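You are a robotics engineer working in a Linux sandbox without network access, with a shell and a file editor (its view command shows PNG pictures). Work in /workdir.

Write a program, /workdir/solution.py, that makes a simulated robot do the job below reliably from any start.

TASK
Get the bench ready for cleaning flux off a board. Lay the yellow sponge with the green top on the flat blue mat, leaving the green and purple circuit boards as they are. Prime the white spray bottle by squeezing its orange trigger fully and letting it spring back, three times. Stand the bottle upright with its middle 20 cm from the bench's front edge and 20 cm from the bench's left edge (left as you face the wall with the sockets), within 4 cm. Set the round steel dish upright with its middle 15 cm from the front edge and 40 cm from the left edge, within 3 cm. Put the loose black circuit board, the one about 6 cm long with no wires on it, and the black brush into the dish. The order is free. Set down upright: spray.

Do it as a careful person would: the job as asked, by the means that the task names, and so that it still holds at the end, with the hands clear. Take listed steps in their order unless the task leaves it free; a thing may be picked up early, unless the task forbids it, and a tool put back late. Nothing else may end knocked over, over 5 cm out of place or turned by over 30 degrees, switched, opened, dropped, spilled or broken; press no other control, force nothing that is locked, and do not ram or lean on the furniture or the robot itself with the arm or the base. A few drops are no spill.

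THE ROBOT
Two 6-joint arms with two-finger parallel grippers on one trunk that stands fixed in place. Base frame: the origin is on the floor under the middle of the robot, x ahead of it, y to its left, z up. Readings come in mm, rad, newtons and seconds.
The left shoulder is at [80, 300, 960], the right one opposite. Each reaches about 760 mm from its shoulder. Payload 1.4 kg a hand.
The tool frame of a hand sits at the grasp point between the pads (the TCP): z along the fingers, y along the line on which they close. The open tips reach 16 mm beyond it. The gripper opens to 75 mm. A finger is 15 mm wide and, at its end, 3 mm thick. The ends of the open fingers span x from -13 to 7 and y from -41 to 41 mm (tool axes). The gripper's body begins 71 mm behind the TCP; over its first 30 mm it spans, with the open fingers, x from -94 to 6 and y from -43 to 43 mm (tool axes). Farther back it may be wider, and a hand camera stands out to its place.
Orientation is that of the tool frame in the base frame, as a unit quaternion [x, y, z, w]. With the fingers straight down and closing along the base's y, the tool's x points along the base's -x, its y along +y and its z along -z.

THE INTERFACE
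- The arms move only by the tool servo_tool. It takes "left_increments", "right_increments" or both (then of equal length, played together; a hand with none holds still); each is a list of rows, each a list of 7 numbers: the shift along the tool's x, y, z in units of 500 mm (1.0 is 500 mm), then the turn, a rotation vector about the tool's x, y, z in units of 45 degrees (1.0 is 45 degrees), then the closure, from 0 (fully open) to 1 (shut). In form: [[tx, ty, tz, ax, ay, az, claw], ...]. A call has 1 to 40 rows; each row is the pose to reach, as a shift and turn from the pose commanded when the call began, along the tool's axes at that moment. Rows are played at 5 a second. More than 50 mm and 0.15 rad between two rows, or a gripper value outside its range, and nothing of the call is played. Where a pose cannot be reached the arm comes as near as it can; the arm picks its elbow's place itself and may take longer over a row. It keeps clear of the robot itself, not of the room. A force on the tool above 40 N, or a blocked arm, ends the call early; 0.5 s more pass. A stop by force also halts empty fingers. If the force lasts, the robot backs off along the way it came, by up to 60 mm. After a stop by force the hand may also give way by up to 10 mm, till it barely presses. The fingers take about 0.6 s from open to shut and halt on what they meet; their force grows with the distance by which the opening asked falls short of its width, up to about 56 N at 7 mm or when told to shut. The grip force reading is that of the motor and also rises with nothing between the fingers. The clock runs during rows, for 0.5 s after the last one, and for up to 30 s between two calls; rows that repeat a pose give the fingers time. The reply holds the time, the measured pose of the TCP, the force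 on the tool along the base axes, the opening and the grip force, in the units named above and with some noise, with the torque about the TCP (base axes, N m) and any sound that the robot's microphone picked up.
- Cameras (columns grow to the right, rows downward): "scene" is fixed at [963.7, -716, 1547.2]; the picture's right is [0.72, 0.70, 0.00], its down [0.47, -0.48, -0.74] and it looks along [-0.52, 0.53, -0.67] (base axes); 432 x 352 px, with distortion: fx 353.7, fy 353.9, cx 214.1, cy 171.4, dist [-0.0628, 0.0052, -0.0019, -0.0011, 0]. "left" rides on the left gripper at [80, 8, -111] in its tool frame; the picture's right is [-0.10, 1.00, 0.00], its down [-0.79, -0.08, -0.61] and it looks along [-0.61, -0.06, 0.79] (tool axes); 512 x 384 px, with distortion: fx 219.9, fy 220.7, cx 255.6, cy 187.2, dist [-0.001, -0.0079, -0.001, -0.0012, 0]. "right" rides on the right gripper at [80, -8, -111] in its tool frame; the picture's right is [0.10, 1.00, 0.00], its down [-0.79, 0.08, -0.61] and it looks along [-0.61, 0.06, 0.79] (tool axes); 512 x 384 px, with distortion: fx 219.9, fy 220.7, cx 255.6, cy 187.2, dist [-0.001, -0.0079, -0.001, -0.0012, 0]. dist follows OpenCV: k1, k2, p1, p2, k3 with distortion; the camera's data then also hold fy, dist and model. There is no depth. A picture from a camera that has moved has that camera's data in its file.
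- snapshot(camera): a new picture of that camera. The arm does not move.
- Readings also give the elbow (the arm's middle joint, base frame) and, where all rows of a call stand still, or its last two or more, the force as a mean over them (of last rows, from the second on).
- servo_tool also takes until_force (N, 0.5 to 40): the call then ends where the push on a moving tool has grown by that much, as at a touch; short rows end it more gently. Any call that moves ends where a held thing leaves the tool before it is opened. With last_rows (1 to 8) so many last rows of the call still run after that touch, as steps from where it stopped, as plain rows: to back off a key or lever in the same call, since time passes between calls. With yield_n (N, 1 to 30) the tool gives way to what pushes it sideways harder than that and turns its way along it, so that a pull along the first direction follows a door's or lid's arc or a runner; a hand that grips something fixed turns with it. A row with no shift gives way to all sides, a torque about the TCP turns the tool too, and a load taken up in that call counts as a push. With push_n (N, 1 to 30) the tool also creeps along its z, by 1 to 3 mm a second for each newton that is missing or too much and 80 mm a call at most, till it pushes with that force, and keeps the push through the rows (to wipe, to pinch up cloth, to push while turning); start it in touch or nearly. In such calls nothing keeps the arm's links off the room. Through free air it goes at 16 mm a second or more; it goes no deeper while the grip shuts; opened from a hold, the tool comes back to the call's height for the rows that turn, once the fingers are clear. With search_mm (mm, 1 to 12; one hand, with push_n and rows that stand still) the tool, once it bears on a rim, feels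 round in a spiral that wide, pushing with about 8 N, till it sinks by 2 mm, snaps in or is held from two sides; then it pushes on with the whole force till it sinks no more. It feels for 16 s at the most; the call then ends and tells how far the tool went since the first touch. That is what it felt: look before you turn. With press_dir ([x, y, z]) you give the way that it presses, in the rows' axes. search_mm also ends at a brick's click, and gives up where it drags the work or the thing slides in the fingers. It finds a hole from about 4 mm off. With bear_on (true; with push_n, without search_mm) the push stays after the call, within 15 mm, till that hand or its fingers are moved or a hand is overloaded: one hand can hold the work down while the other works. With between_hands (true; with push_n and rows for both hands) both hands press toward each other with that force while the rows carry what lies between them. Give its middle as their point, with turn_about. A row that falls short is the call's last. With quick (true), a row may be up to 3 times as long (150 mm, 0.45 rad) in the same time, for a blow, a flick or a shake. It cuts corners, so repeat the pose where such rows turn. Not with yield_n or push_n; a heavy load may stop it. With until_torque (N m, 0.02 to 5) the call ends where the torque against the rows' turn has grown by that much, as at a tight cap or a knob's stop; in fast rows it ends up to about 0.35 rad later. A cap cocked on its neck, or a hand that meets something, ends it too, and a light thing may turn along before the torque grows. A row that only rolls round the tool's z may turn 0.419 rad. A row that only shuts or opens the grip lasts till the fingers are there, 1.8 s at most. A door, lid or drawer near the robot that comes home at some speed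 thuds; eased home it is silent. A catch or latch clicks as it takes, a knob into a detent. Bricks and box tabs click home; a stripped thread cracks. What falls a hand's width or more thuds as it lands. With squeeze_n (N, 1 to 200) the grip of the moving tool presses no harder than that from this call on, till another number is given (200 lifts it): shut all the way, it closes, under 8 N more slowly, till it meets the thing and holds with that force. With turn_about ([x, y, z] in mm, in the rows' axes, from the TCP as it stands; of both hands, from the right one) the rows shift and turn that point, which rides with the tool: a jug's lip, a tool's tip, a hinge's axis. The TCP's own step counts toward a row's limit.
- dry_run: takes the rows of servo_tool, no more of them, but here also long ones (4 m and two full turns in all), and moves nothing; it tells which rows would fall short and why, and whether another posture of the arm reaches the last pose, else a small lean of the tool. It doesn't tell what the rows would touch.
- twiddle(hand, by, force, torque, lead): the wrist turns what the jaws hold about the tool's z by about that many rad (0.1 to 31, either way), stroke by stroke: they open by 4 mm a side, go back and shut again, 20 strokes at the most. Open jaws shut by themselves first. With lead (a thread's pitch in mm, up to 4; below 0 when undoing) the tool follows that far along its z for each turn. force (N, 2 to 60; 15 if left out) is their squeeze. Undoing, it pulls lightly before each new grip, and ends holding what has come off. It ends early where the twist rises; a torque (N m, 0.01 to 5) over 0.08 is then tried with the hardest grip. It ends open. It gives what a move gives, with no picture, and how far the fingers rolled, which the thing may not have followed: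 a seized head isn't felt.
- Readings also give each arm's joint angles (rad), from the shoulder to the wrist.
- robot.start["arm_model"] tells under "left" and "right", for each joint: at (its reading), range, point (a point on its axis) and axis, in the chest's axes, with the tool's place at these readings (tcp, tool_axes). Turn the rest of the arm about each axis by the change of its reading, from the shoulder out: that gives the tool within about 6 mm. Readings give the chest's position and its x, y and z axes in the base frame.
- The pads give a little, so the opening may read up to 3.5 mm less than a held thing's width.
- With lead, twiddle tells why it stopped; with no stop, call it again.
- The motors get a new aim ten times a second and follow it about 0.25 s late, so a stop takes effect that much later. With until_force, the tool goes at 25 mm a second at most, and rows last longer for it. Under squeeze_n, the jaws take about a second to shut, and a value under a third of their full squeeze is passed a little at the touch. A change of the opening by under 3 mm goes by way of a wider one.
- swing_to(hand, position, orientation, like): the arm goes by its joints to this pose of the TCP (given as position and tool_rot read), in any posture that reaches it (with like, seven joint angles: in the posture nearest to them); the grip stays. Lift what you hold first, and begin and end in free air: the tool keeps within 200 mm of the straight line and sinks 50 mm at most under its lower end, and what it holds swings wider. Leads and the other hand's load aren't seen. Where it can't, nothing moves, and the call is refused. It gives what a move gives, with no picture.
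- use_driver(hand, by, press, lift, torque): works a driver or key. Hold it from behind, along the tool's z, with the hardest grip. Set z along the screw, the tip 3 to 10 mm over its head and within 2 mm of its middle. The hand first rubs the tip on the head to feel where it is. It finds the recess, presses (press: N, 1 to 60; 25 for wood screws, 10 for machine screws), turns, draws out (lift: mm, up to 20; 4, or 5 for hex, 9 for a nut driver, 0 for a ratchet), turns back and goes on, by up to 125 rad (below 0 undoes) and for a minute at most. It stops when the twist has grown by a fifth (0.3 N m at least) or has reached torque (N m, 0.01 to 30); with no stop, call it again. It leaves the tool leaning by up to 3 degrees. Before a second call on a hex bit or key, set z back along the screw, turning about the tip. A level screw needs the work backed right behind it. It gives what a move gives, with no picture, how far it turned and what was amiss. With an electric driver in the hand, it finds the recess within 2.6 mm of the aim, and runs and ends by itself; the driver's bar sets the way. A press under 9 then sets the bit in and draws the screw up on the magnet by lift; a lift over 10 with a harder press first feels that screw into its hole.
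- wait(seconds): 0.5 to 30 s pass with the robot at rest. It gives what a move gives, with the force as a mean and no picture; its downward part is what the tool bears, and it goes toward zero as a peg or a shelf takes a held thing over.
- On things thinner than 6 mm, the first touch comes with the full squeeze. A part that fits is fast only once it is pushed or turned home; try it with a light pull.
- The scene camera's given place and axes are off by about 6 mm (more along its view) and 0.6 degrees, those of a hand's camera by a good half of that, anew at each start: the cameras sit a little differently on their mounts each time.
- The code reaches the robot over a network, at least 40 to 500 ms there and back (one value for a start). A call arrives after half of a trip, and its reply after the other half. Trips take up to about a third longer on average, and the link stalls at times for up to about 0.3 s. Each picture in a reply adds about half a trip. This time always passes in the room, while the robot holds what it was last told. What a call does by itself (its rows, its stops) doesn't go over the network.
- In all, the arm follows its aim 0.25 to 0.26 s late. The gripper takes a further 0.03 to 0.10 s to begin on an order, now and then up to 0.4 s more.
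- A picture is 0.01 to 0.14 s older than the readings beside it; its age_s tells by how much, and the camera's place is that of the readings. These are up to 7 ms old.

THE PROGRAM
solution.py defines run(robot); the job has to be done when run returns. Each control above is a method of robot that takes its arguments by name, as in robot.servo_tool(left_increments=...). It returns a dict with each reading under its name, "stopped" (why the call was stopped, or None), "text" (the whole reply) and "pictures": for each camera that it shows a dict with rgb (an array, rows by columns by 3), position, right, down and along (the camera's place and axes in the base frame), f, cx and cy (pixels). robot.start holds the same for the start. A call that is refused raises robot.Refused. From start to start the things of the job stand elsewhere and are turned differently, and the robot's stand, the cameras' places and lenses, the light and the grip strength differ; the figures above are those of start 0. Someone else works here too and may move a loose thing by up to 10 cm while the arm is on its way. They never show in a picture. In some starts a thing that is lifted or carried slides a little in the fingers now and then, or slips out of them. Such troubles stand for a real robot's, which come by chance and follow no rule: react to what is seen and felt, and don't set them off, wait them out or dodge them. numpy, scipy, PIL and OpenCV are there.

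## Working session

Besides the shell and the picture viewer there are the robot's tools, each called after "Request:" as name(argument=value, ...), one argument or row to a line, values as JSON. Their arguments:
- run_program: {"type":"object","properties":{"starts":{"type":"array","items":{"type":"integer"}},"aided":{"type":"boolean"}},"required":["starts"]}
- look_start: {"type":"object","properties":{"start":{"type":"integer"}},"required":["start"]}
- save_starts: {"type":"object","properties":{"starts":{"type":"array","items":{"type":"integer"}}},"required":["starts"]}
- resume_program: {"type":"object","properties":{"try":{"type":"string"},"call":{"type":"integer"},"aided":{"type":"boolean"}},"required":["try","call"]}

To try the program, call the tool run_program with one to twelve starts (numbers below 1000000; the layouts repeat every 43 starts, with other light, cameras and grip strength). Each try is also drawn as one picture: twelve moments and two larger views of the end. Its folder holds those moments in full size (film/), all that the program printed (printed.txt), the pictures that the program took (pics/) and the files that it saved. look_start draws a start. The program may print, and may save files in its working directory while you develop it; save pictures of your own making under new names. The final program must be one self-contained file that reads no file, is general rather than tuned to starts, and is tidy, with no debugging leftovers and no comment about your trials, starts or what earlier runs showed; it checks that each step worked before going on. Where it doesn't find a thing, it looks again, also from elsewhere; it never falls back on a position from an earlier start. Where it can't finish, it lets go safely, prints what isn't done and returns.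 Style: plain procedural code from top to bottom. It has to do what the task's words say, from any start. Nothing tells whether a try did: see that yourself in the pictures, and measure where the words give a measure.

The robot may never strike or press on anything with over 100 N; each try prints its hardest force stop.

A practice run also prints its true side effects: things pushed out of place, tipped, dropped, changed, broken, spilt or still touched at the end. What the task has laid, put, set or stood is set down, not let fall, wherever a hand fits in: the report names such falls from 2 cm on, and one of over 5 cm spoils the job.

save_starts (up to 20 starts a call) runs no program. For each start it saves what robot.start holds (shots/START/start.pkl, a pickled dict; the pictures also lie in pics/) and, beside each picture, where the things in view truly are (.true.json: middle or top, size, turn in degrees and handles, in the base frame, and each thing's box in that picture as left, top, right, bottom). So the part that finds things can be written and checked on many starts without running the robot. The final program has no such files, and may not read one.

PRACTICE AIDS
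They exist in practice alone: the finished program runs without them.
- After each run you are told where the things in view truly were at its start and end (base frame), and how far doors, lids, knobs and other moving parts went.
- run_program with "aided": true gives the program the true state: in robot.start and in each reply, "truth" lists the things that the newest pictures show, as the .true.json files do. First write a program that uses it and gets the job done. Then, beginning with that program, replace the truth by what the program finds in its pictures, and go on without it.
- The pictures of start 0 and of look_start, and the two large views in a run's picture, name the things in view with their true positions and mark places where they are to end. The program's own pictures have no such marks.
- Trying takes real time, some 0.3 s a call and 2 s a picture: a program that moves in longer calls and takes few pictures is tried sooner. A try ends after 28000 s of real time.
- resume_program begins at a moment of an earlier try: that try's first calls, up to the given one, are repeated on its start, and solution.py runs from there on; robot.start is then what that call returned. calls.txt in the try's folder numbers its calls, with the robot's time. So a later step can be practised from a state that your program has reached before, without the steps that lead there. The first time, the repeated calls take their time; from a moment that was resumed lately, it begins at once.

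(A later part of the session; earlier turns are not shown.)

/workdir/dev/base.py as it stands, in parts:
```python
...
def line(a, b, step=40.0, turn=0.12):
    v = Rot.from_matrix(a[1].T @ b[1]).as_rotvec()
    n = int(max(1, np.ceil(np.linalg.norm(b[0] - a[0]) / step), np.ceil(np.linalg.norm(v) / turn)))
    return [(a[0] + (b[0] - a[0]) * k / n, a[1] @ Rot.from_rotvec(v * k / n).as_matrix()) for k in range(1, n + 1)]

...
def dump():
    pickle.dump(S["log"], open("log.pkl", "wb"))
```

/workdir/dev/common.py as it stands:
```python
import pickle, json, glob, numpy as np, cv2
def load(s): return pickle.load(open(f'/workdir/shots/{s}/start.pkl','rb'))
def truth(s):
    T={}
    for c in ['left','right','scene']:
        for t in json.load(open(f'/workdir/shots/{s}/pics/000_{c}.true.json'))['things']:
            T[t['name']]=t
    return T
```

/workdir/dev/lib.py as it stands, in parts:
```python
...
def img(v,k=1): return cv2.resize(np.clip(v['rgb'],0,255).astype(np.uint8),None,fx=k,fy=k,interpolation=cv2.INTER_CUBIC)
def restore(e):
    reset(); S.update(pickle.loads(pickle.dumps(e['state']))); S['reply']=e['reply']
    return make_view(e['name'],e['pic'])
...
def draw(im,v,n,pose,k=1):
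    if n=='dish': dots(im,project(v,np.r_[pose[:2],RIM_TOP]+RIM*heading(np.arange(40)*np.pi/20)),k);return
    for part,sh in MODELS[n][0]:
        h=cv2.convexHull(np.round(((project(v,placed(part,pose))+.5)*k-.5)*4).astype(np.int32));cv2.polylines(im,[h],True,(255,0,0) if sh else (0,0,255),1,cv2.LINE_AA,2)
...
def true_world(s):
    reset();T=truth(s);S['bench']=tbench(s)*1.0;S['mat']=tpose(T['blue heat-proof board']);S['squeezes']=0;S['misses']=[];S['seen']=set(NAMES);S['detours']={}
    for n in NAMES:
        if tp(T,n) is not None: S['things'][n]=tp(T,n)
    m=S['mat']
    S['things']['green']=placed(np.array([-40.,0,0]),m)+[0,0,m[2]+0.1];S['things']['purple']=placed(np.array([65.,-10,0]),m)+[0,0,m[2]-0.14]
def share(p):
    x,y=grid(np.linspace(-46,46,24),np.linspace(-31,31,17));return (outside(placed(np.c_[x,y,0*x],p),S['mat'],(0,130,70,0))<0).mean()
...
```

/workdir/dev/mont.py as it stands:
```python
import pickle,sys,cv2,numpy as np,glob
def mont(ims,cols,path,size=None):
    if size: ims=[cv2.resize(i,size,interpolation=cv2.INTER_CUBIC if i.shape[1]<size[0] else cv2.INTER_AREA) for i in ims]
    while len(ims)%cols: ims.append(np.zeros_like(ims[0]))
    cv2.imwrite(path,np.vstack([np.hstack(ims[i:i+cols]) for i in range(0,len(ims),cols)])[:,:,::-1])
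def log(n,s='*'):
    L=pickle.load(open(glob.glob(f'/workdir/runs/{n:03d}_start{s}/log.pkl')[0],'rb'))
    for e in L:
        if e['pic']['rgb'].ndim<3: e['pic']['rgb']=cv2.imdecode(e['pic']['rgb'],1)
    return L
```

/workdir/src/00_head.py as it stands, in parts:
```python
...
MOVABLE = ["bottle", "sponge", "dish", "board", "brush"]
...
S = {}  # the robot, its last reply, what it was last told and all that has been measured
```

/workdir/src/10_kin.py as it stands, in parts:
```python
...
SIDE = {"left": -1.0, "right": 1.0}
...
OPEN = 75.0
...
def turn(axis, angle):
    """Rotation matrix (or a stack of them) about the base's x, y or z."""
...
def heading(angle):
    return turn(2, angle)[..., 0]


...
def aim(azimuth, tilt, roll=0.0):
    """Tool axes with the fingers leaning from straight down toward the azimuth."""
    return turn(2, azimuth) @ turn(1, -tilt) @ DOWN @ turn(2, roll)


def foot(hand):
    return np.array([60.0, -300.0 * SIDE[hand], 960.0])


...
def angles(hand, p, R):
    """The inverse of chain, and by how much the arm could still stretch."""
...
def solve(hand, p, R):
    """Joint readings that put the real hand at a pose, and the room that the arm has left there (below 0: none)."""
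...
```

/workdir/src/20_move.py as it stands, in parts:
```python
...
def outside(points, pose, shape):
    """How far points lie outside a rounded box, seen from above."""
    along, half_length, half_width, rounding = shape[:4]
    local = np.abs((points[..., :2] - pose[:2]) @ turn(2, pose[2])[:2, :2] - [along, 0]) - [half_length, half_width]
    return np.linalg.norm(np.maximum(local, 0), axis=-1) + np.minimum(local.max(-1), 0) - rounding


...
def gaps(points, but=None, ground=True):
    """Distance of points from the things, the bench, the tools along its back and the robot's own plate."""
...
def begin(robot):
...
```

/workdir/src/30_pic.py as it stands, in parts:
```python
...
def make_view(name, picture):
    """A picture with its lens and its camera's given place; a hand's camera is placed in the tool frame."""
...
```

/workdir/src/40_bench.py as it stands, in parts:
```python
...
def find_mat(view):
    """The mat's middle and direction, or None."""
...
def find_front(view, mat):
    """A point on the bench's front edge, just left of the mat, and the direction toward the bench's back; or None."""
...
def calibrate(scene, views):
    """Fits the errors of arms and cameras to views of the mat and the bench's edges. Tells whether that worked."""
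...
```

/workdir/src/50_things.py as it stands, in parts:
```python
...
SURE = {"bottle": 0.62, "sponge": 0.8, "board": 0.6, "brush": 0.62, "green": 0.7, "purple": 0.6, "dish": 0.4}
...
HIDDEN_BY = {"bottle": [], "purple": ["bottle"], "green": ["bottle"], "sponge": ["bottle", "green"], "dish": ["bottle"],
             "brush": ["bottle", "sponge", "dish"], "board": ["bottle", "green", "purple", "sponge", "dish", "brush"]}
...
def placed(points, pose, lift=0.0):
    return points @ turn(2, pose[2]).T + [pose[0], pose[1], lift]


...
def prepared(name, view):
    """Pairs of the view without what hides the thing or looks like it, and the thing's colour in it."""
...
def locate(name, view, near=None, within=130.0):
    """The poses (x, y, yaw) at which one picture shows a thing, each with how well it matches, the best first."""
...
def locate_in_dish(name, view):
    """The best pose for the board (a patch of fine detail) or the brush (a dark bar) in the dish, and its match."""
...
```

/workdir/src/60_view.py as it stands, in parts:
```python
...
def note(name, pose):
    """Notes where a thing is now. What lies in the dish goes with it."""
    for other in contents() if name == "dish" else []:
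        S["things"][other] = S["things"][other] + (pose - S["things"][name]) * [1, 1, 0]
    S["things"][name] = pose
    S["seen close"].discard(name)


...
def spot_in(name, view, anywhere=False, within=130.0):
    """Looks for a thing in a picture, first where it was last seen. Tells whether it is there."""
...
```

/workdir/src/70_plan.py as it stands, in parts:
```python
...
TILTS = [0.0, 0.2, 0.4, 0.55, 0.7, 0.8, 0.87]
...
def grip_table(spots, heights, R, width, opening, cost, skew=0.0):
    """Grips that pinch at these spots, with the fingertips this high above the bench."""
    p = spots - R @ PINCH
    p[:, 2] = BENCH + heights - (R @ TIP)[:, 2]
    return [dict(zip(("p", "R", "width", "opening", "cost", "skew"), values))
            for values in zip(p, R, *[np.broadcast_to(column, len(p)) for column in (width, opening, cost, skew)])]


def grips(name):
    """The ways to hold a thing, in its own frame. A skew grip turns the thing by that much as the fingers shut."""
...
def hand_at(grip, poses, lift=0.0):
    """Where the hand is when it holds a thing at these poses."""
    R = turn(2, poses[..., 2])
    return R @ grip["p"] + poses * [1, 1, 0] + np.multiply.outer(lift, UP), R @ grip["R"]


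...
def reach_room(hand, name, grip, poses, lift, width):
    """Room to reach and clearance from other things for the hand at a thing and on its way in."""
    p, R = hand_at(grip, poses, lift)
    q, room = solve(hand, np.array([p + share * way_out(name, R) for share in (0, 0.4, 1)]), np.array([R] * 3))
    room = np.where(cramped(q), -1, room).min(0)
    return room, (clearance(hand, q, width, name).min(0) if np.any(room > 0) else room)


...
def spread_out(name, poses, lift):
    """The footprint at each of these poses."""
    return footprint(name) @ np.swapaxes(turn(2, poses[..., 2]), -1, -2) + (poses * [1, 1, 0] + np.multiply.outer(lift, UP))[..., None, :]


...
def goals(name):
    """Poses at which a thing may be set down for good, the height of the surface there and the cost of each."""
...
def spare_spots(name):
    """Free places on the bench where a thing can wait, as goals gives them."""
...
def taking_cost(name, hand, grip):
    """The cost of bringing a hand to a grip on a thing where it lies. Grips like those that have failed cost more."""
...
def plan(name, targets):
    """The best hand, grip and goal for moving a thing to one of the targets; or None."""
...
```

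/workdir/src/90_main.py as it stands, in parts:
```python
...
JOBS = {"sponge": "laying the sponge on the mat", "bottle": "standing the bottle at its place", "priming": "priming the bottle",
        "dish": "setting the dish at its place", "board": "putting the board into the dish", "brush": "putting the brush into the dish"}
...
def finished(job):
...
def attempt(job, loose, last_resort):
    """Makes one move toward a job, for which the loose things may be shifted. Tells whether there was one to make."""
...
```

```bash
cd /workdir/dev; cat > k3.py <<'EOF'
from lib import *
true_world(30);S['seen']=set(S['things'])
for drop in (None,'bottle'):
    if drop: S['things'].pop(drop)
    print('without',drop)
    out=[]
    for hand in SIDE:
        for g in grips('sponge'):
            room,gap=reach_room(hand,'sponge',g,S['things']['sponge'],0.0,OPEN)
            r0=solve(hand,*hand_at(g,S['things']['sponge']))[1]
            out.append((float(room),float(r0),float(gap),hand,np.arccos(-g['R'][2,2]),g['p'][:2].round()))
    for o in sorted(out,key=lambda o:-o[0])[:8]: print(*[round(x,1) if isinstance(x,float) else x for x in o])
    print(plan('sponge',goals('sponge')) is not None, plan('sponge',spare_spots('sponge')) is not None)
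# side lean
for lean in (0.1,0.2,0.3,0.4):
    best=[]
    for az in (0,np.pi):
        for t in TILTS:
            for sg in (-1,1):
                R=turn(0,sg*lean)@aim(az,t)
                g=grip_table(np.zeros((1,3)),np.array([16.]),R[None],64,OPEN,0)[0]
                for hand in SIDE: best.append((float(reach_room(hand,'sponge',g,S['things']['sponge'],0.0,OPEN)[0]),hand,az,t,sg))
    print(lean,sorted(best)[-3:])
EOF
python3 k3.py; cat > k4.py <<'EOF'
from lib import *
L=log(31,40);ims=[]
for i,e in enumerate(L):
    if e['tag'] and e['tag'].startswith('hover') and 'sponge' in e['tag']:
        v=restore(e);im=img(v);T={t['name']:t for t in e['truth']}
        f=locate('sponge',v,S['things']['sponge'])
        old=SURE['sponge'];SURE['sponge']=0.2;f2=locate('sponge',v,S['things']['sponge']);SURE['sponge']=old
        print(i,e['tag'],[(p.round(1),round(float(s),2)) for p,s in f2[:2]])
        if f2: draw(im,v,'sponge',f2[0][0])
        vv,col=prepared('sponge',v)[0]
        m=np.dstack([col*255,col*255,vv['covered']*160]).astype(np.uint8)
        ims.append(np.hstack([im,m]))
cv2.imwrite('a.png',np.vstack(ims[:4])[...,::-1])
EOF
python3 k4.py
```

```text
without None
-11.4 7.7 -11.4 left 0.4 [ 2. -0.]
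-12.1 11.2 -12.1 left 0.6 [ 4. -0.]
-12.9 8.4 -12.9 left 0.4 [14. -0.]
-13.6 2.5 -13.6 left 0.2 [12. -0.]
-14.1 4.1 -14.1 left 0.2 [24. -0.]
-14.2 11.0 -14.2 left 0.6 [16. -0.]
-14.4 8.8 -14.4 left 0.4 [26. -0.]
-14.5 12.9 -14.5 left 0.7 [ 5. -0.]
False False
without bottle
-11.4 7.7 -11.4 left 0.4 [ 2. -0.]
-12.1 11.2 -12.1 left 0.6 [ 4. -0.]
-12.9 8.4 -12.9 left 0.4 [14. -0.]
-13.6 2.5 -13.6 left 0.2 [12. -0.]
-14.1 4.1 -14.1 left 0.2 [24. -0.]
-14.2 11.0 -14.2 left 0.6 [16. -0.]
-14.4 8.8 -14.4 left 0.4 [26. -0.]
-14.5 12.9 -14.5 left 0.7 [ 5. -0.]
False False
0.1 [(18.70383810872704, 'left', 3.141592653589793, 0.8, -1), (19.662648056709486, 'left', 3.141592653589793, 0.55, -1), (19.96754799863419, 'left', 3.141592653589793, 0.7, -1)]
0.2 [(43.96863541060185, 'left', 3.141592653589793, 0.4, -1), (45.22193456599757, 'left', 3.141592653589793, 0.7, -1), (46.046460855103646, 'left', 3.141592653589793, 0.55, -1)]
0.3 [(70.7659034595053, 'left', 3.141592653589793, 0.7, -1), (71.21904893877996, 'left', 3.141592653589793, 0.4, -1), (72.72139660532628, 'left', 3.141592653589793, 0.55, -1)]
0.4 [(83.31758636856377, 'left', 3.141592653589793, 0.55, -1), (91.41542823675917, 'left', 3.141592653589793, 0.2, -1), (92.62417606664862, 'left', 3.141592653589793, 0.4, -1)]
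22 hover 0.6 sponge [(array([364.2, 205.4,   1.4]), 0.84), (array([363.9, 205.1,   1.4]), 0.84)]
23 hover 0 sponge [(array([357.2, 162.7,   1.5]), 0.59), (array([364.2, 205.4,   1.4]), 0.59)]
26 hover 0.6 sponge [(array([364.4, 205.6,   1.4]), 0.74), (array([364.3, 205.3,   1.4]), 0.74)]
29 hover 0.6 sponge [(array([365.3, 212.7,   1.4]), 0.83), (array([365.3, 212.5,   1.4]), 0.83)]
30 hover 0 sponge [(array([365.8, 212.3,   1.4]), 0.68), (array([365.4, 212.6,   1.4]), 0.68)]
33 hover 0.6 sponge [(array([362.9, 203.4,   1.4]), 0.98), (array([362.8, 203.3,   1.4]), 0.98)]
34 hover 0 sponge [(array([362.5, 202.6,   1.4]), 0.93), (array([362.5, 202.9,   1.4]), 0.93)]
```

View /workdir/dev/a.png

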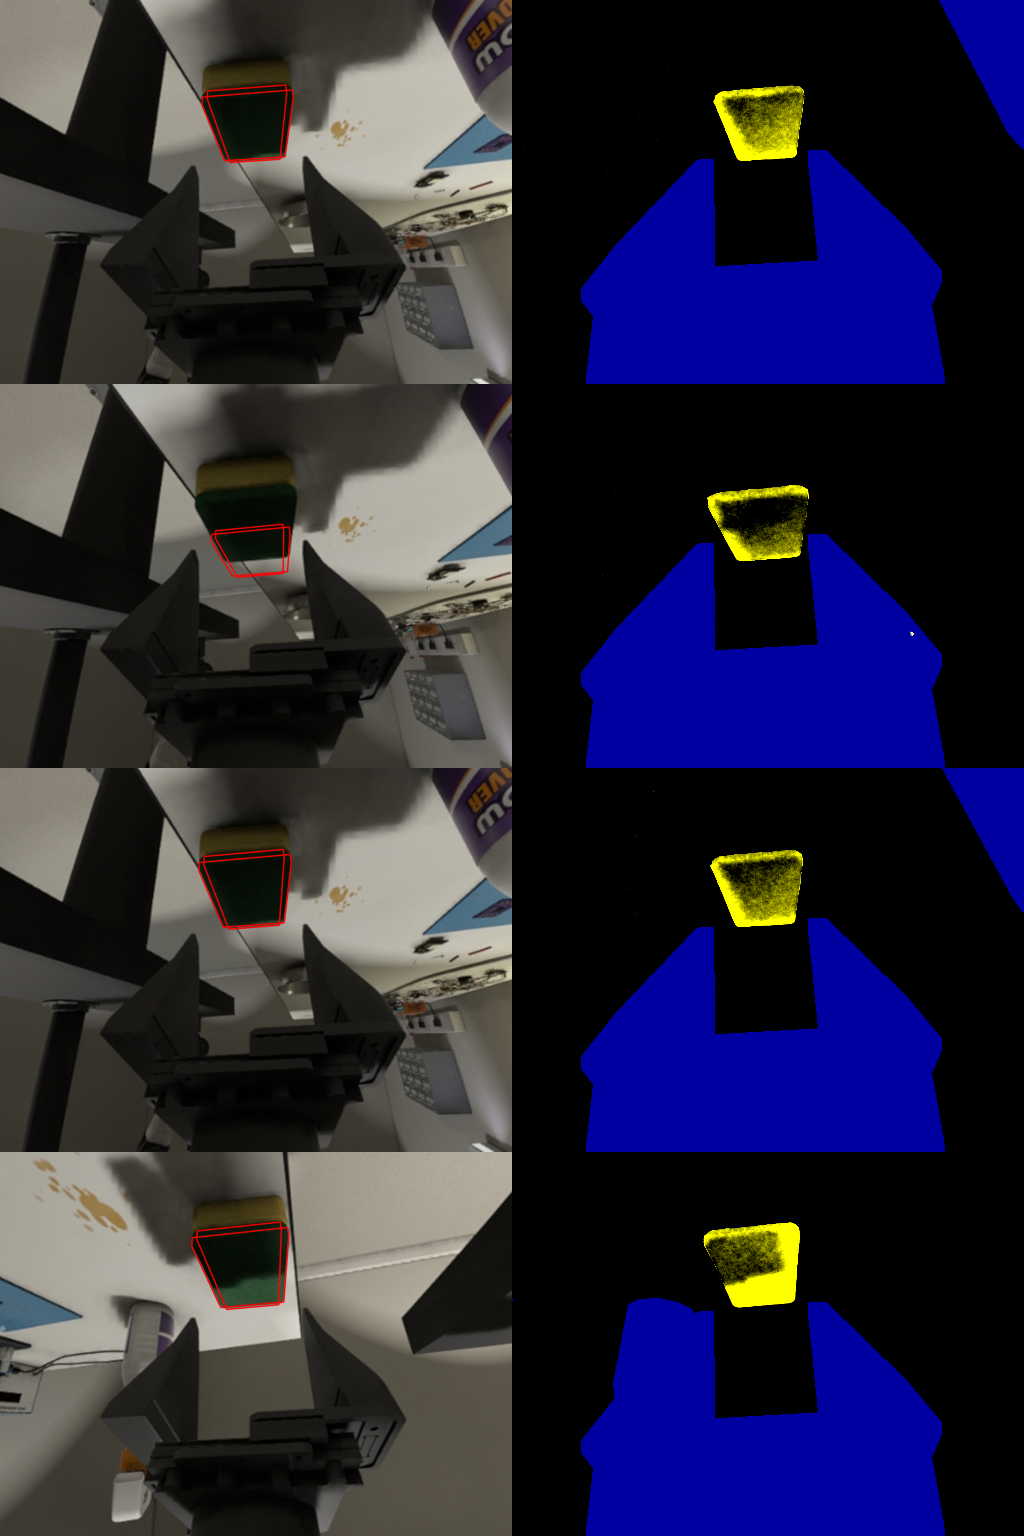

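```bash
cd /workdir/dev; cat > stress.py <<'EOF'
from lib import *
import lib
from multiprocessing import Pool
BOX={'sponge':((30,210),(150,390)),'bottle':((40,300),(40,180)),'dish':((55,170),(460,720)),'board':((190,350),(470,750)),'brush':((40,260),(630,900))}
def ok(n,p):
    S['things'].pop(n,None)
    back,left=(p[:2]-S['bench'][:2])
    if back<{'sponge':28,'dish':50}.get(n,40) or left>-40: return False
    r=min(np.linalg.norm(p[:2]-foot(h)[:2]) for h in SIDE)
    if r>{'sponge':600,'bottle':620,'dish':560,'board':700,'brush':630}[n]: return False
    pts=spread_out(n,p,0.0)
    return gaps(pts,n,False).min()>8 and outside(pts,S['mat'],(0,130,70,0)).min()>3
def world(seed):
    rng=np.random.default_rng(seed);true_world(0);S['seen']=set(S['things'])
    S['bench']=np.array([rng.choice([280,330,330,330,380,380]),rng.choice([300,350,350,400,400,400,450,550],p=[.17,.12,.12,.17,.17,.17,.055,.025]),0.])
    m=S['bench']+[345,-320,-np.pi/2]
    if rng.random()<.15: m+=[rng.uniform(-30,10),rng.uniform(-85,45),rng.uniform(-.09,.09)+np.pi*rng.integers(2)]
    S['mat']=m;S['things']={'green':placed(np.array([-40.,0,0]),m)+[0,0,m[2]+0.1],'purple':placed(np.array([65.,-10,0]),m)+[0,0,m[2]-0.14]}
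    for n,(a,b) in BOX.items():
        while True:
            p=S['bench']+[rng.uniform(*a),-rng.uniform(*b),rng.uniform(-np.pi,np.pi)]
            if ok(n,p): break
        S['things'][n]=p
    moved=''
    if seed%2:
        n=rng.choice(list(BOX));p0=S['things'][n]
        while True:
            p=p0+rng.uniform(40,100)*heading(rng.uniform(0,7))
            if ok(n,p): break
        S['things'][n]=p;moved=n
    return moved
def one(seed):
    moved=world(seed);line=[f'{seed} {S["bench"][:2].astype(int)} {moved}'];t=[0];n=[0]
    start={k:v.copy() for k,v in S['things'].items()}
    def shift(P):
        g=P['grip'];path=P['path'];m=P['name'];note(m,P['goal']);n[0]+=1
        line.append(f"{m[:3]}{'' if finished(m) else '*'} {P['hand'][0]} c{P['cost']:.1f} t{np.arccos(-g['R'][2,2]):.1f} l{abs(g['R'][2,1]):.1f} w{g['width']} h{path[1].max():.0f}"+(f" {time.time()-t[0]:.0f}s" if time.time()-t[0]>15 else ''))
        if m=='sponge' and finished(m): line[-1]+=f" cov{share(P['goal']):.2f}"
        return True
    def prime(hand,grip):
        S['squeezes']=3;line.append(f"P {hand[0]}{taking_cost('bottle',hand,grip):.1f}");return True
    lib.shift=shift;lib.prime=prime
    for k in range(16):
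        t[0]=time.time()
        jobs = sorted([job for job in JOBS if not finished(job)], key=lambda job: job != S["urgent"])
        unfinished = [name for name in MOVABLE if name in jobs]
        if not (any(attempt(job, unfinished, False) for job in jobs) or any(attempt(job, MOVABLE, True) for job in jobs)): break
    return ('FAIL ' if jobs else 'ok ')+f'n{n[0]} '+" | ".join(line)+(' '+str({j:start[j].round(1).tolist() for j in jobs if j in start})+str(jobs) if jobs else '')
if __name__=='__main__':
    seeds=range(int(sys.argv[1]),int(sys.argv[2])) if sys.argv[1]!='l' else list(map(int,sys.argv[2:]))
    with Pool(2) as p:
        for r in p.imap(one,seeds): print(r,flush=True)
EOF
nohup python3 stress.py 0 200 > st0.txt 2>&1 &
sleep 1; cd ..; grep snapshot runs/029_start37/calls.txt | awk '{printf "%s:%s ", $1,$2}' | cut -c600-2600; echo; ls runs/029_start37/pics/*.png | sed 's/.*\///; s/.png//' | tr '\n' ' ' | cut -c400-; cat runs/029_start37/pics/010_left.json
```

```text
246:530.4 248:536.4 252:553.1 258:568.0 260:574.4 262:579.5 264:586.0 266:590.6 271:600.4 273:606.8 275:612.0 277:616.2 282:625.6 284:632.1 286:637.6 290:654.5 294:660.9 304:682.4 306:689.1 308:695.0 310:702.1 313:707.5 322:724.1 324:730.8 326:736.0 328:742.7 333:752.5 335:760.2 337:763.7 339:767.8 344:777.7 346:784.4 348:790.1 352:807.1 356:814.0 366:836.0 368:842.5 370:847.8 373:857.5 378:870.0 380:876.5 382:882.3 384:889.6 386:894.9 395:912.2 397:918.9 399:924.6 403:942.0 407:948.3 417:969.0 419:975.3 421:980.8 

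ight 156_scene 160_left 162_left 182_left 186_scene 188_right 194_right 207_right 216_scene 218_right 220_right 222_right 231_right 241_scene 243_right 245_right 247_right 249_right 255_scene 257_right 259_right 262_right 269_scene 271_right 273_right 275_right 281_scene 283_right 285_right 290_left 296_scene 298_right 300_right 302_right 304_right 310_scene 312_right 314_right 316_right 321_scene 323_right 325_right 329_left 334_left 344_scene 346_right 348_right 350_right 353_right 363_scene 365_right 367_right 369_right 374_scene 376_right 378_right 380_right 385_scene 387_right 389_right 393_left 397_left 408_scene 410_right 412_right 415_right 420_scene 422_right 424_right 426_right 428_right 437_scene 439_right 441_right 445_left 449_left 460_scene 462_right 464_right 
{"position": [362.2, 556.8, 868.6], "right": [0.9248, 0.3764, 0.0551], "down": [-0.0916, 0.0798, 0.9926], "along": [0.3692, -0.923, 0.1082], "f": 219.9, "cx": 255.6, "cy": 187.2, "fy": 220.7, "dist": [-0.001, -0.0079, -0.001, -0.0012, 0], "model": "radial", "age_s": 0.106}
```

```bash
cd /workdir/dev; python3 - <<'EOF'
import cv2,numpy as np,glob
fs=[f for f in sorted(glob.glob('/workdir/runs/029_start37/pics/*.png')) if 216<=int(f.split('/')[-1][:3])<=334]
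ims=[]
for f in fs[:30]:
    im=cv2.resize(cv2.imread(f),(320,240));cv2.putText(im,f.split('/')[-1][:-4],(4,16),0,0.55,(0,0,255),2);ims.append(im)
while len(ims)%5: ims.append(ims[0]*0)
cv2.imwrite('a.png',np.vstack([np.hstack(ims[i:i+5]) for i in range(0,len(ims),5)]))
EOF
```

```text
(no output)
```

View /workdir/dev/a.png

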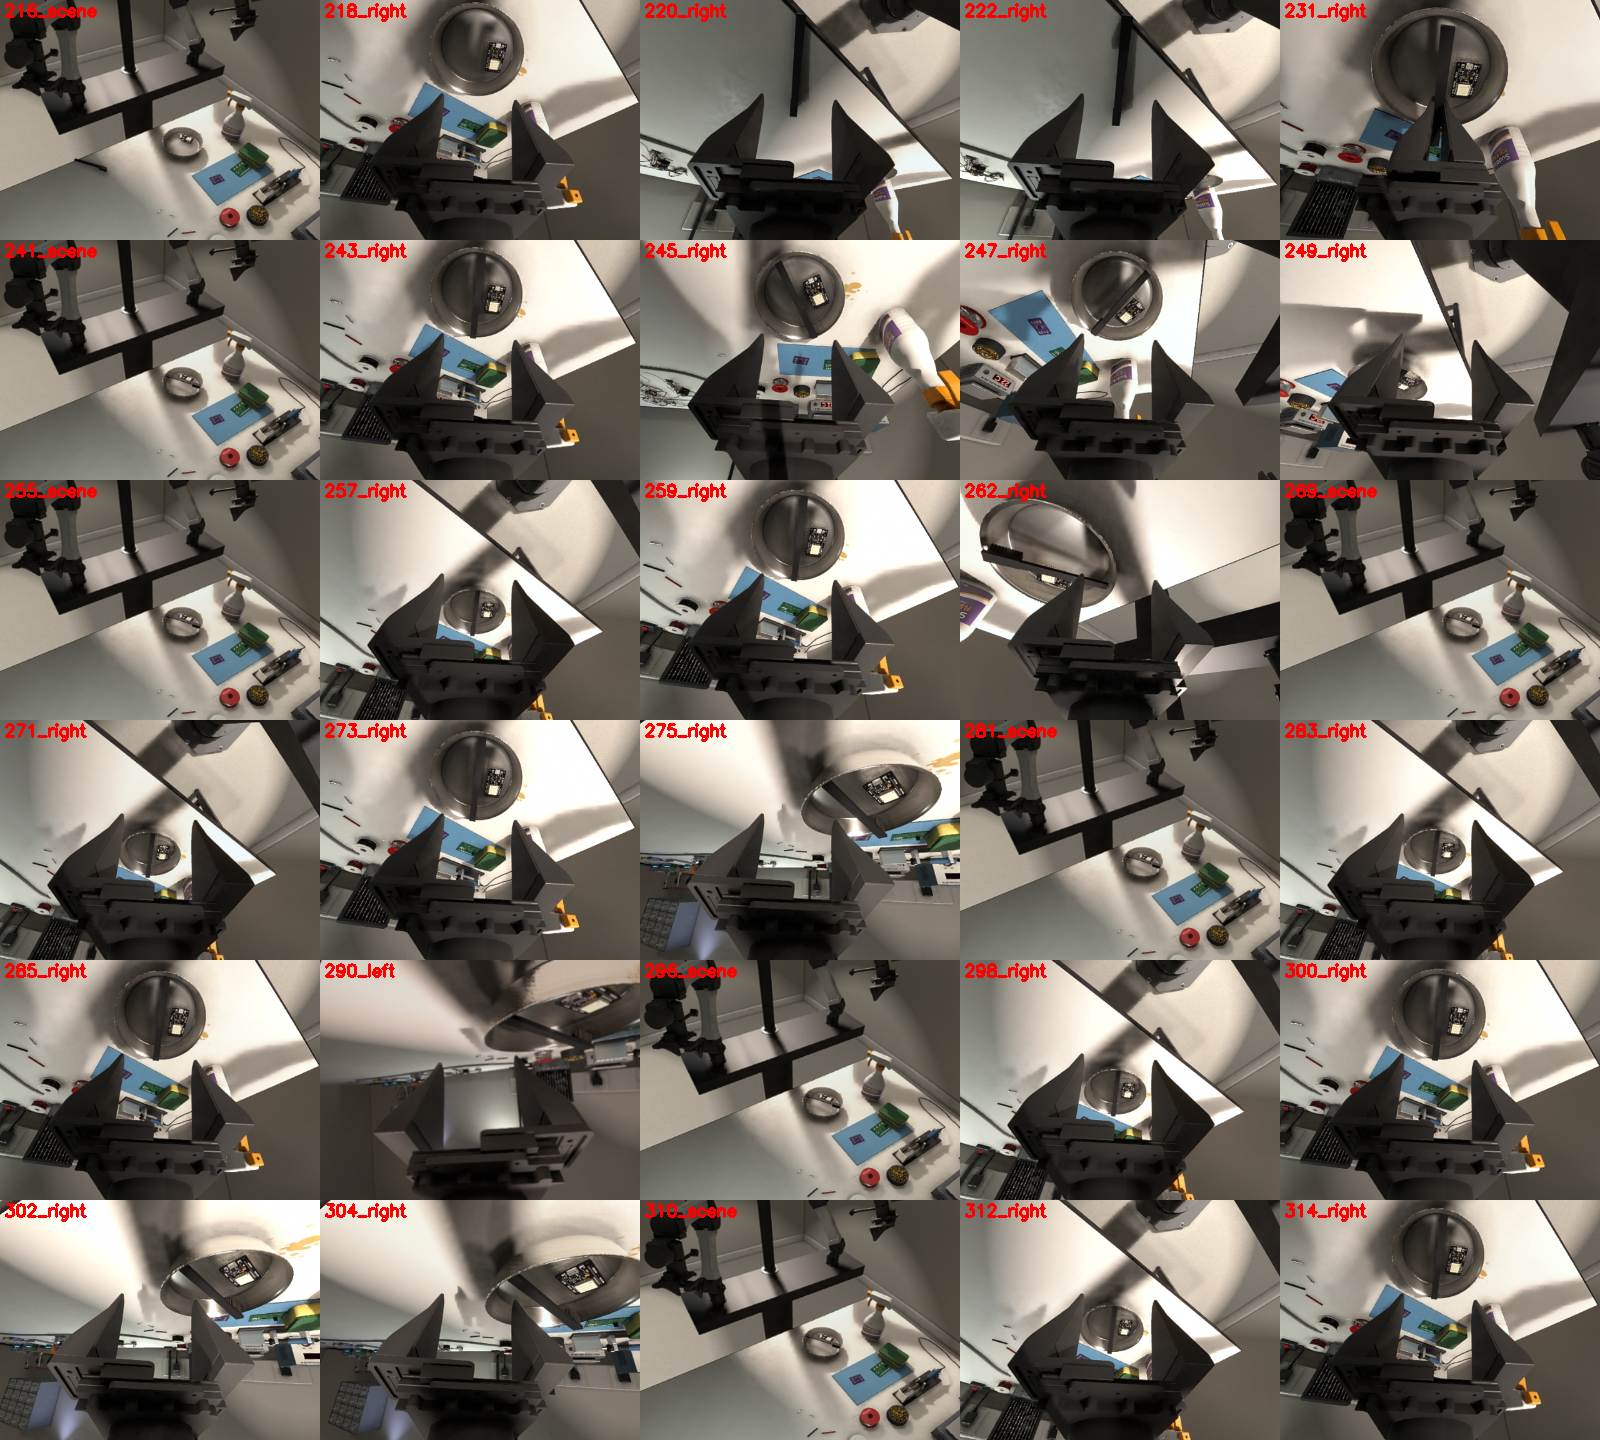

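```bash
cd /workdir/dev; cat >> lib.py <<'EOF'
def rawpics(n,s):
    out={}
    for f in sorted(glob.glob(f'/workdir/runs/{n:03d}_start{s}/pics/*.png')):
        k,c=f.split('/')[-1][:-4].split('_');d=json.load(open(f[:-4]+'.json'));d['rgb']=cv2.imread(f)[...,::-1].copy();out[int(k),c]=d
    return out
def rawcal(n,s):
    """Calibrates from the pictures of an unaided try; gives its pictures."""
    P=rawpics(n,s)
    class Rb: start=load(s)
    begin(Rb)
    rep=dict(Rb.start)
    for h in SIDE:
        sd=SIDE[h];rep[h+'_joint angles']=np.insert(angles(h,np.array([200.0,-sd*420,1060]),aim(-sd*0.7,0.35))[0],2,0)
    S['reply']=rep
    keys=[k for k in P if k[0]>0];sc=[i for i,k in enumerate(keys) if k[1]=='scene']
    v=make_view('scene',P[keys[sc[0]]]);S['mat']=find_mat(v);S['bench']=find_front(v,S['mat'])
    vs=[make_view(k[1],P[k]) for k in keys[sc[1]+1:sc[2]+1]]
    calibrate(vs[-1],vs[:-1]);S['calibrated']=True
    return P
EOF
cat > k5.py <<'EOF'
from lib import *
P=rawcal(29,37)
S['seen']=set()
v=make_view('scene',P[216,'scene'])
for n in HIDDEN_BY: spot_in(n,v,True)
print(S['things'])
pickle.dump({k:S[k] for k in S if k!='robot'},open('s37.pkl','wb'))
S['things'].pop('brush');S['things'].pop('board',None)
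for k in P:
    if 216<=k[0]<=304:
        v=make_view(k[1],P[k]);
        if k[1]!='scene': spot_in('dish',v,within=36)
        print(k,S['things']['dish'][:2],'in dish',[(locate_in_dish(n,v)[0].round(1),round(float(locate_in_dish(n,v)[1]),2)) for n in ('brush','board')],'bench',[(p.round(1),round(float(s),2)) for p,s in locate('brush',v)[:2]])
EOF
python3 k5.py; cat st0.txt | cut -c1-260 | head -30
```

```text
calibration left 506 0.32 1.06
calibration right 482 0.24 0.65
{'bottle': array([521.41, 163.1 ,   3.59]), 'purple': array([660.35, -27.11,   1.5 ]), 'green': array([670.16,  79.59,   1.7 ]), 'sponge': array([652.38, 146.56,   0.17]), 'dish': array([469.15, -38.08,   0.09]), 'brush': array([ 374.25, -375.3 ,    0.62])}
(216, 'scene') [469.15 -38.08] in dish [(array([472.1, -32.1,   0.3]), 0.47), (array([454.1, -14.1,   0.4]), 0.91)] bench [(array([ 374.3, -375.3,    0.6]), 0.97), (array([ 374.4, -375.1,    0.6]), 0.97)]
(218, 'right') [471.16 -40.65] in dish [(array([459.2, -31.6,   0.6]), 0.41), (array([456.2, -13.6,   0.5]), 0.94)] bench [(array([552.8, -92.7,   3.8]), 0.79), (array([776.9, 215.2,  -1.3]), 0.78)]
(220, 'right') [471.16 -40.65] in dish [(array([471.2, -40.6,   0. ]), 0.0), (array([426.2, -55.6,   0. ]), 0.0)] bench [(array([ 379. , -377.2,    0.6]), 0.98), (array([ 378.7, -377.4,    0.6]), 0.98)]
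(222, 'right') [471.16 -40.65] in dish [(array([471.2, -40.6,   0. ]), 0.0), (array([426.2, -55.6,   0. ]), 0.0)] bench [(array([ 377.8, -377.7,    0.6]), 0.98), (array([ 378.2, -377.5,    0.6]), 0.98)]
(231, 'right') [473.68 -38.99] in dish [(array([494.7, -27. ,   0.5]), 0.84), (array([455.7, -15. ,   0.4]), 0.94)] bench [(array([632.9,  85.8,   3.7]), 0.77), (array([646.1,  53.8,   3.5]), 0.74)]
(241, 'scene') [473.68 -38.99] in dish [(array([491.7, -27. ,   0.4]), 0.64), (array([449.7,  -9. ,   0.7]), 0.87)] bench [(array([ 328.3, -135.7,    4.2]), 0.77), (array([ 327.5, -135.8,    4.2]), 0.77)]
(243, 'right') [471.7  -40.32] in dish [(array([492.7, -31.3,   0.6]), 0.51), (array([456.7, -16.3,   0.7]), 0.94)] bench [(array([769.9,  93.3,   1.5]), 0.82), (array([ 486.2, -125.4,    2.9]), 0.8)]
(245, 'right') [471.24 -40.82] in dish [(array([486.2, -34.8,   0.5]), 0.55), (array([456.2, -13.8,   0.4]), 0.94)] bench [(array([ 741. , -484.5,    4.3]), 0.85), (array([ 746.6, -457.3,    4.3]), 0.8)]
(247, 'right') [472.66 -39.54] in dish [(array([469.7, -48.5,   0.5]), 0.63), (array([454.7, -12.5,   0.5]), 0.93)] bench [(array([700.2, 331.5,   3.5]), 0.79), (array([396.4, -93.7,   2.8]), 0.78)]
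(249, 'right') [472.66 -39.54] in dish [(array([448.7, -39.5,   3.1]), 0.15), (array([442.7, -18.5,   0.9]), 0.94)] bench [(array([ 421.6, -168.2,    2.7]), 0.75), (array([ 422.1, -168.5,    2.7]), 0.75)]
(255, 'scene') [472.66 -39.54] in dish [(array([490.7, -27.5,   0.4]), 0.63), (array([448.7,  -9.5,   0.6]), 0.87)] bench [(array([ 327.7, -135.3,    4.2]), 0.77), (array([ 328.6, -135.8,    4.2]), 0.77)]
(257, 'right') [471.51 -39.63] in dish [(array([471.5, -42.6,   0.5]), 0.93), (array([456.5, -12.6,   0.5]), 0.92)] bench [(array([ 433.3, -110. ,    2.9]), 0.77), (array([ 427.9, -115.4,    2.9]), 0.77)]
(259, 'right') [470.96 -39.38] in dish [(array([492. , -30.4,   0.6]), 0.52), (array([456. , -15.4,   0.7]), 0.93)] bench [(array([770.5,  91.1,   1.6]), 0.84), (array([535.5, 422.2,   4.3]), 0.81)]
(262, 'right') [471.37 -42.13] in dish [(array([462.4, -54.1,   0.6]), 0.68), (array([468.4,  -9.1,   1.9]), 0.66)] bench [(array([400.7, 334.8,   6.9]), 0.92), (array([391.5, 348.9,   6.5]), 0.86)]
(269, 'scene') [471.37 -42.13] in dish [(array([489.4, -27.1,   0.4]), 0.61), (array([453.4,  -6.1,   0.6]), 0.86)] bench [(array([ 333.2, -127. ,    4.2]), 0.79), (array([ 328.6, -135.9,    4.2]), 0.77)]
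(271, 'right') [470.94 -39.11] in dish [(array([470.9, -42.1,   0.5]), 0.96), (array([455.9,  -9.1,   0.5]), 0.93)] bench [(array([ 393.9, -106.9,    2.9]), 0.71), (array([ 417.3, -113.2,    2.9]), 0.7)]
(273, 'right') [471.8  -42.36] in dish [(array([492.8, -33.4,   0.6]), 0.49), (array([456.8, -18.4,   0.7]), 0.94)] bench [(array([768.5,  70. ,   1.5]), 0.82), (array([ 465.7, -123.3,    6. ]), 0.8)]
(275, 'right') [472.56 -41.96] in dish [(array([454.6, -51. ,   0.5]), 0.85), (array([445.6, -18. ,   0.4]), 0.95)] bench [(array([ 731.6, -692. ,    4.9]), 0.85), (array([ 725.5, -759.6,    1.4]), 0.84)]
(281, 'scene') [472.56 -41.96] in dish [(array([490.6, -27. ,   0.4]), 0.62), (array([448.6,  -9. ,   0.6]), 0.87)] bench [(array([ 328.5, -135.7,    4.2]), 0.77), (array([ 329. , -135.1,    4.2]), 0.76)]
(283, 'right') [471.6  -39.24] in dish [(array([471.6, -42.2,   0.5]), 0.94), (array([453.6, -12.2,   0.4]), 0.93)] bench [(array([ 432.1, -109.4,    2.9]), 0.77), (array([ 431.2, -108.3,    2.9]), 0.76)]
(285, 'right') [471.1 -39.9] in dish [(array([474.1, -39.9,   0.5]), 0.53), (array([453.1, -12.9,   0.4]), 0.94)] bench [(array([746.6, 159.7,  -1.1]), 0.81), (array([763.1, 166. ,  -1.4]), 0.79)]
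(290, 'left') [468.91 -40.44] in dish [(array([450.9, -49.4,   0.3]), 0.76), (array([453.9,  -7.4,   1.1]), 0.89)] bench [(array([729.1,  53.1,   4.3]), 0.9), (array([698.1,  35.3,   1.3]), 0.89)]
(296, 'scene') [468.91 -40.44] in dish [(array([489.9, -28.4,   0.4]), 0.62), (array([450.9, -10.4,   0.6]), 0.87)] bench [(array([ 328.4, -135.7,    4.2]), 0.77), (array([ 328.2, -136.5,    4.2]), 0.77)]
(298, 'right') [471.5  -39.43] in dish [(array([471.5, -42.4,   0.5]), 0.93), (array([453.5, -12.4,   0.4]), 0.93)] bench [(array([ 434.1, -109.9,    2.9]), 0.76), (array([ 433.4, -109.5,    3. ]), 0.76)]
(300, 'right') [470.86 -39.75] in dish [(array([491.9, -30.8,   0.6]), 0.52), (array([455.9, -15.8,   0.5]), 0.94)] bench [(array([ 486.8, -125.6,    2.9]), 0.79), (array([762.5, 165. ,  -1.4]), 0.79)]
(302, 'right') [472.62 -41.71] in dish [(array([454.6, -50.7,   0.5]), 0.86), (array([442.6, -20.7,   0.4]), 0.95)] bench [(array([ 722. , -767. ,    1.4]), 0.86), (array([ 724.2, -755. ,    1.6]), 0.85)]
(304, 'right') [473.18 -43.16] in dish [(array([452.2, -52.2,   0.5]), 0.85), (array([446.2, -19.2,   0.3]), 0.95)] bench [(array([739.1,  76.4,   1.6]), 0.83), (array([ 460.9, -122.2,    2.9]), 0.83)]
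ok n5 0 [380 350]  | spo l c3.9 t0.9 l0.0 w64 h29 cov0.84 | bot l c3.9 t1.2 l0.0 w22 h33 | P l0.0 | dis r c0.0 t0.3 l0.3 w3 h30 | boa r c0.6 t0.6 l0.0 w29 h58 | bru r c2.2 t0.7 l0.0 w9 h58
ok n5 1 [330 450] board | spo l c3.9 t0.7 l0.0 w64 h29 cov0.83 | bot l c2.0 t0.8 l0.0 w22 h33 | P l0.0 | dis l c0.0 t0.3 l0.3 w3 h39 | boa r c0.6 t0.4 l0.0 w29 h58 | bru r c0.5 t0.4 l0.0 w9 h58
ok n5 2 [380 350]  | spo l c5.9 t0.9 l0.0 w64 h29 cov0.77 | bot l c2.7 t1.2 l0.0 w22 h33 | P l0.0 | dis r c0.0 t0.3 l0.3 w3 h30 | boa r c0.7 t0.6 l0.0 w29 h58 | bru r c2.3 t0.8 l0.0 w9 h58
ok n6 3 [380 350] sponge | bot* l c6.1 t1.0 l0.0 w22 h33 | spo l c5.0 t0.9 l0.0 w64 h29 cov0.77 | bot l c1.3 t1.0 l0.0 w22 h33 | P l0.0 | dis l c0.0 t0.3 l0.3 w3 h30 | boa r c1.5 t0.6 l0.0 w52 h58 | bru r c0.5 t0.4 l0.0 w9 h58
ok n5 4 [380 400]  | spo l c5.0 t0.8 l0.0 w64 h29 cov0.77 | bot l c1.5 t1.0 l0.0 w22 h33 | P l0.0 | dis r c0.0 t0.3 l0.3 w3 h30 | boa r c0.7 t0.6 l0.0 w29 h58 | bru r c0.5 t0.4 l0.0 w9 h58
ok n5 5 [380 400] brush | spo l c6.0 t0.8 l0.0 w64 h48 cov0.77 | bot l c2.0 t0.8 l0.0 w22 h33 | P r0.0 | dis r c0.0 t0.3 l0.3 w3 h30 | boa r c0.8 t0.6 l0.0 w29 h58 | bru r c0.4 t0.4 l0.0 w9 h58
ok n5 6 [330 350]  | spo r c6.8 t0.9 l0.0 w64 h70 cov0.71 | bot l c1.8 t1.0 l0.0 w22 h33 | P l0.0 | dis r c0.0 t0.3 l0.3 w3 h30 | boa r c2.0 t0.7 l0.0 w29 h58 | bru r c0.4 t0.4 l0.0 w9 h58
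ok n5 7 [380 400] board | spo l c5.0 t0.8 l0.0 w64 h29 cov0.77 | bot l c2.3 t1.0 l0.0 w22 h33 | P l0.0 | dis l c0.0 t0.3 l0.3 w3 h30 | boa r c1.8 t0.7 l0.0 w52 h58 | bru r c1.8 t0.7 l0.0 w9 h58
ok n5 8 [380 550]  | spo l c5.0 t0.8 l0.0 w64 h29 cov0.77 | bot l c1.4 t0.8 l0.0 w22 h33 | P l0.0 | dis l c0.0 t0.3 l0.3 w3 h39 | boa l c1.0 t0.7 l0.0 w29 h58 | bru r c0.8 t0.8 l0.0 w9 h58
ok n5 9 [330 350] brush | spo l c4.9 t0.7 l0.0 w64 h29 cov0.77 | bot l c1.7 t0.6 l0.0 w22 h33 | P r0.0 | dis r c0.0 t0.3 l0.3 w3 h30 | boa r c1.5 t0.7 l0.0 w52 h58 | bru r c0.5 t0.2 l0.0 w9 h58
ok n6 10 [380 350]  | bot* l c4.2 t1.0 l0.0 w22 h33 | spo l c5.1 t0.9 l0.0 w64 h29 cov0.77 | bot l c1.3 t1.0 l0.0 w22 h33 | P l0.0 | dis r c0.0 t0.3 l0.3 w3 h30 | boa r c1.7 t0.7 l0.0 w52 h58 | bru r c0.7 t0.4 l0.0 w9 h58
ok n5 11 [280 400] sponge | spo l c4.6 t0.4 l0.0 w64 h29 cov0.77 | bot l c1.5 t0.6 l0.0 w22 h33 | P r0.0 | dis l c0.0 t0.3 l0.3 w3 h30 | boa r c0.5 t0.4 l0.0 w29 h58 | bru r c0.3 t0.2 l0.0 w9 h58
ok n5 12 [330 450]  | spo l c4.8 t0.6 l0.0 w64 h29 cov0.77 | bot l c1.3 t0.8 l0.0 w22 h33 | P l0.0 | dis l c0.0 t0.3 l0.3 w3 h30 | boa r c0.8 t0.6 l0.0 w29 h58 | bru r c0.5 t0.4 l0.0 w9 h58
FAIL n4 13 [380 400] brush | spo l c5.0 t0.8 l0.0 w64 h29 cov0.77 | bot l c1.5 t1.0 l0.0 w22 h33 | P l0.0 | dis r c0.0 t0.3 l0.3 w3 h30 | boa r c0.8 t0.6 l0.0 w29 h58 {'brush': [671.9, -317.6, -1.6]}['brush']
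ok n5 14 [280 350]  | spo r c5.8 t0.9 l0.0 w64 h70 cov0.75 | bot l c1.2 t1.0 l0.0 w22 h33 | P l0.0 | dis r c0.0 t0.3 l0.3 w3 h30 | boa r c0.6 t0.4 l0.0 w29 h58 | bru r c0.4 t0.2 l0.0 w9 h58
ok n5 15 [380 400] board | spo l c5.0 t0.8 l0.0 w64 h29 cov0.77 | bot l c1.2 t1.0 l0.0 w22 h33 | P l0.0 | dis r c0.0 t0.3 l0.3 w3 h30 | boa r c1.9 t0.8 l0.0 w29 h58 | bru r c0.6 t0.4 l0.0 w9 h58
ok n5 16 [330 400]  | spo l c3.9 t0.7 l0.0 w64 h29 cov0.83 | bot l c1.5 t1.0 l0.0 w22 h33 | P l0.0 | dis l c0.0 t0.3 l0.3 w3 h30 | boa r c1.6 t0.8 l0.0 w52 h58 | bru r c0.6 t0.4 l0.0 w9 h58
ok n6 17 [380 300] brush | bot* l c5.4 t0.8 l0.0 w22 h33 | spo l c5.6 t0.9 l0.0 w64 h29 cov0.68 | bot l c1.7 t0.8 l0.0 w22 h33 | P r0.0 | dis l c0.0 t0.3 l0.3 w3 h30 | boa r c0.8 t0.6 l0.0 w29 h58 | bru r c0.5 t0.4 l0.0 w9 h58
ok n5 18 [380 400]  | spo l c4.9 t0.8 l0.0 w64 h29 cov0.77 | bot l c1.4 t1.0 l0.0 w22 h33 | P l0.0 | dis l c0.0 t0.3 l0.3 w3 h30 | boa r c1.3 t0.8 l0.0 w29 h58 | bru r c0.5 t0.4 l0.0 w9 h58
ok n5 19 [330 450] dish | spo l c6.9 t0.7 l0.0 w64 h58 cov0.72 | bot l c1.9 t1.0 l0.0 w22 h33 | P l0.0 | dis r c0.0 t0.3 l0.3 w3 h30 | boa r c0.8 t0.7 l0.0 w29 h58 | bru r c0.5 t0.4 l0.0 w9 h58
ok n5 20 [380 400]  | spo l c5.4 t0.9 l0.0 w64 h48 cov0.77 | bot l c2.3 t1.0 l0.0 w22 h33 | P l0.0 | dis r c0.0 t0.3 l0.3 w3 h39 | boa r c1.8 t0.6 l0.0 w29 h58 | bru r c0.4 t0.4 l0.0 w9 h58
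ok n5 21 [330 400] board | spo l c4.8 t0.7 l0.0 w64 h29 cov0.77 | bot l c1.6 t0.6 l0.0 w22 h33 | P r0.0 | dis l c0.0 t0.3 l0.3 w3 h30 | boa r c1.7 t0.7 l0.0 w52 h58 | bru r c0.4 t0.4 l0.0 w9 h58
ok n5 22 [380 350]  | spo l c5.0 t0.9 l0.0 w64 h29 cov0.76 | bot l c1.5 t1.0 l0.0 w22 h33 | P l0.0 | dis r c0.0 t0.3 l0.3 w3 h30 | boa r c1.1 t0.8 l0.0 w29 h58 | bru r c0.6 t0.4 l0.0 w9 h58
ok n5 23 [280 400] bottle | spo l c3.5 t0.4 l0.0 w64 h29 cov0.83 | bot l c1.2 t1.0 l0.0 w22 h33 | P l0.0 | dis l c0.0 t0.3 l0.3 w3 h30 | boa r c0.3 t0.2 l0.0 w29 h58 | bru r c0.3 t0.2 l0.0 w9 h58
ok n5 24 [330 350]  | spo l c4.8 t0.7 l0.0 w64 h29 cov0.77 | bot l c3.0 t1.4 l0.0 w22 h33 | P l0.0 | dis r c0.0 t0.3 l0.3 w3 h30 | boa r c1.4 t0.6 l0.0 w52 h58 | bru r c0.4 t0.2 l0.0 w9 h58
ok n5 25 [330 300] sponge | spo l c5.3 t0.7 l0.0 w64 h29 cov0.76 | bot l c2.2 t1.0 l0.0 w22 h33 | P r0.0 | dis r c0.0 t0.3 l0.3 w3 h30 | boa r c0.3 t0.2 l0.0 w29 h58 | bru r c0.2 t0.2 l0.0 w9 h58
ok n6 26 [380 350]  | bot* l c3.8 t0.6 l0.0 w22 h61 | spo l c5.0 t0.9 l0.0 w64 h29 cov0.77 | bot l c2.1 t0.8 l0.0 w22 h33 | P r0.0 | dis r c0.0 t0.3 l0.3 w3 h30 | boa r c1.7 t0.8 l0.0 w29 h58 | bru r c1.6 t0.8 l0.0 w9 h58
ok n5 27 [280 350] sponge | spo l c3.4 t0.4 l0.0 w64 h29 cov0.83 | bot l c2.3 t1.0 l0.0 w22 h61 | P l0.0 | dis r c0.0 t0.3 l0.3 w3 h30 | boa r c0.6 t0.6 l0.0 w29 h58 | bru r c0.5 t0.2 l0.0 w9 h58
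ok n5 28 [330 400]  | spo l c5.0 t0.7 l0.0 w64 h29 cov0.77 | bot l c2.0 t1.0 l0.0 w22 h33 | P l0.0 | dis l c0.0 t0.3 l0.3 w3 h30 | boa r c0.4 t0.4 l0.0 w29 h58 | bru r c0.5 t0.4 l0.0 w9 h58
ok n6 29 [380 400] sponge | bot* l c4.8 t0.8 l0.0 w22 h61 | spo l c4.9 t0.8 l0.0 w64 h29 cov0.77 | bot l c1.4 t0.8 l0.0 w22 h33 | P l0.0 | dis r c0.0 t0.3 l0.3 w3 h30 | boa r c3.8 t0.9 l0.0 w29 h58 | bru r c0.6 t0.4 l0.0 w9 h58
```

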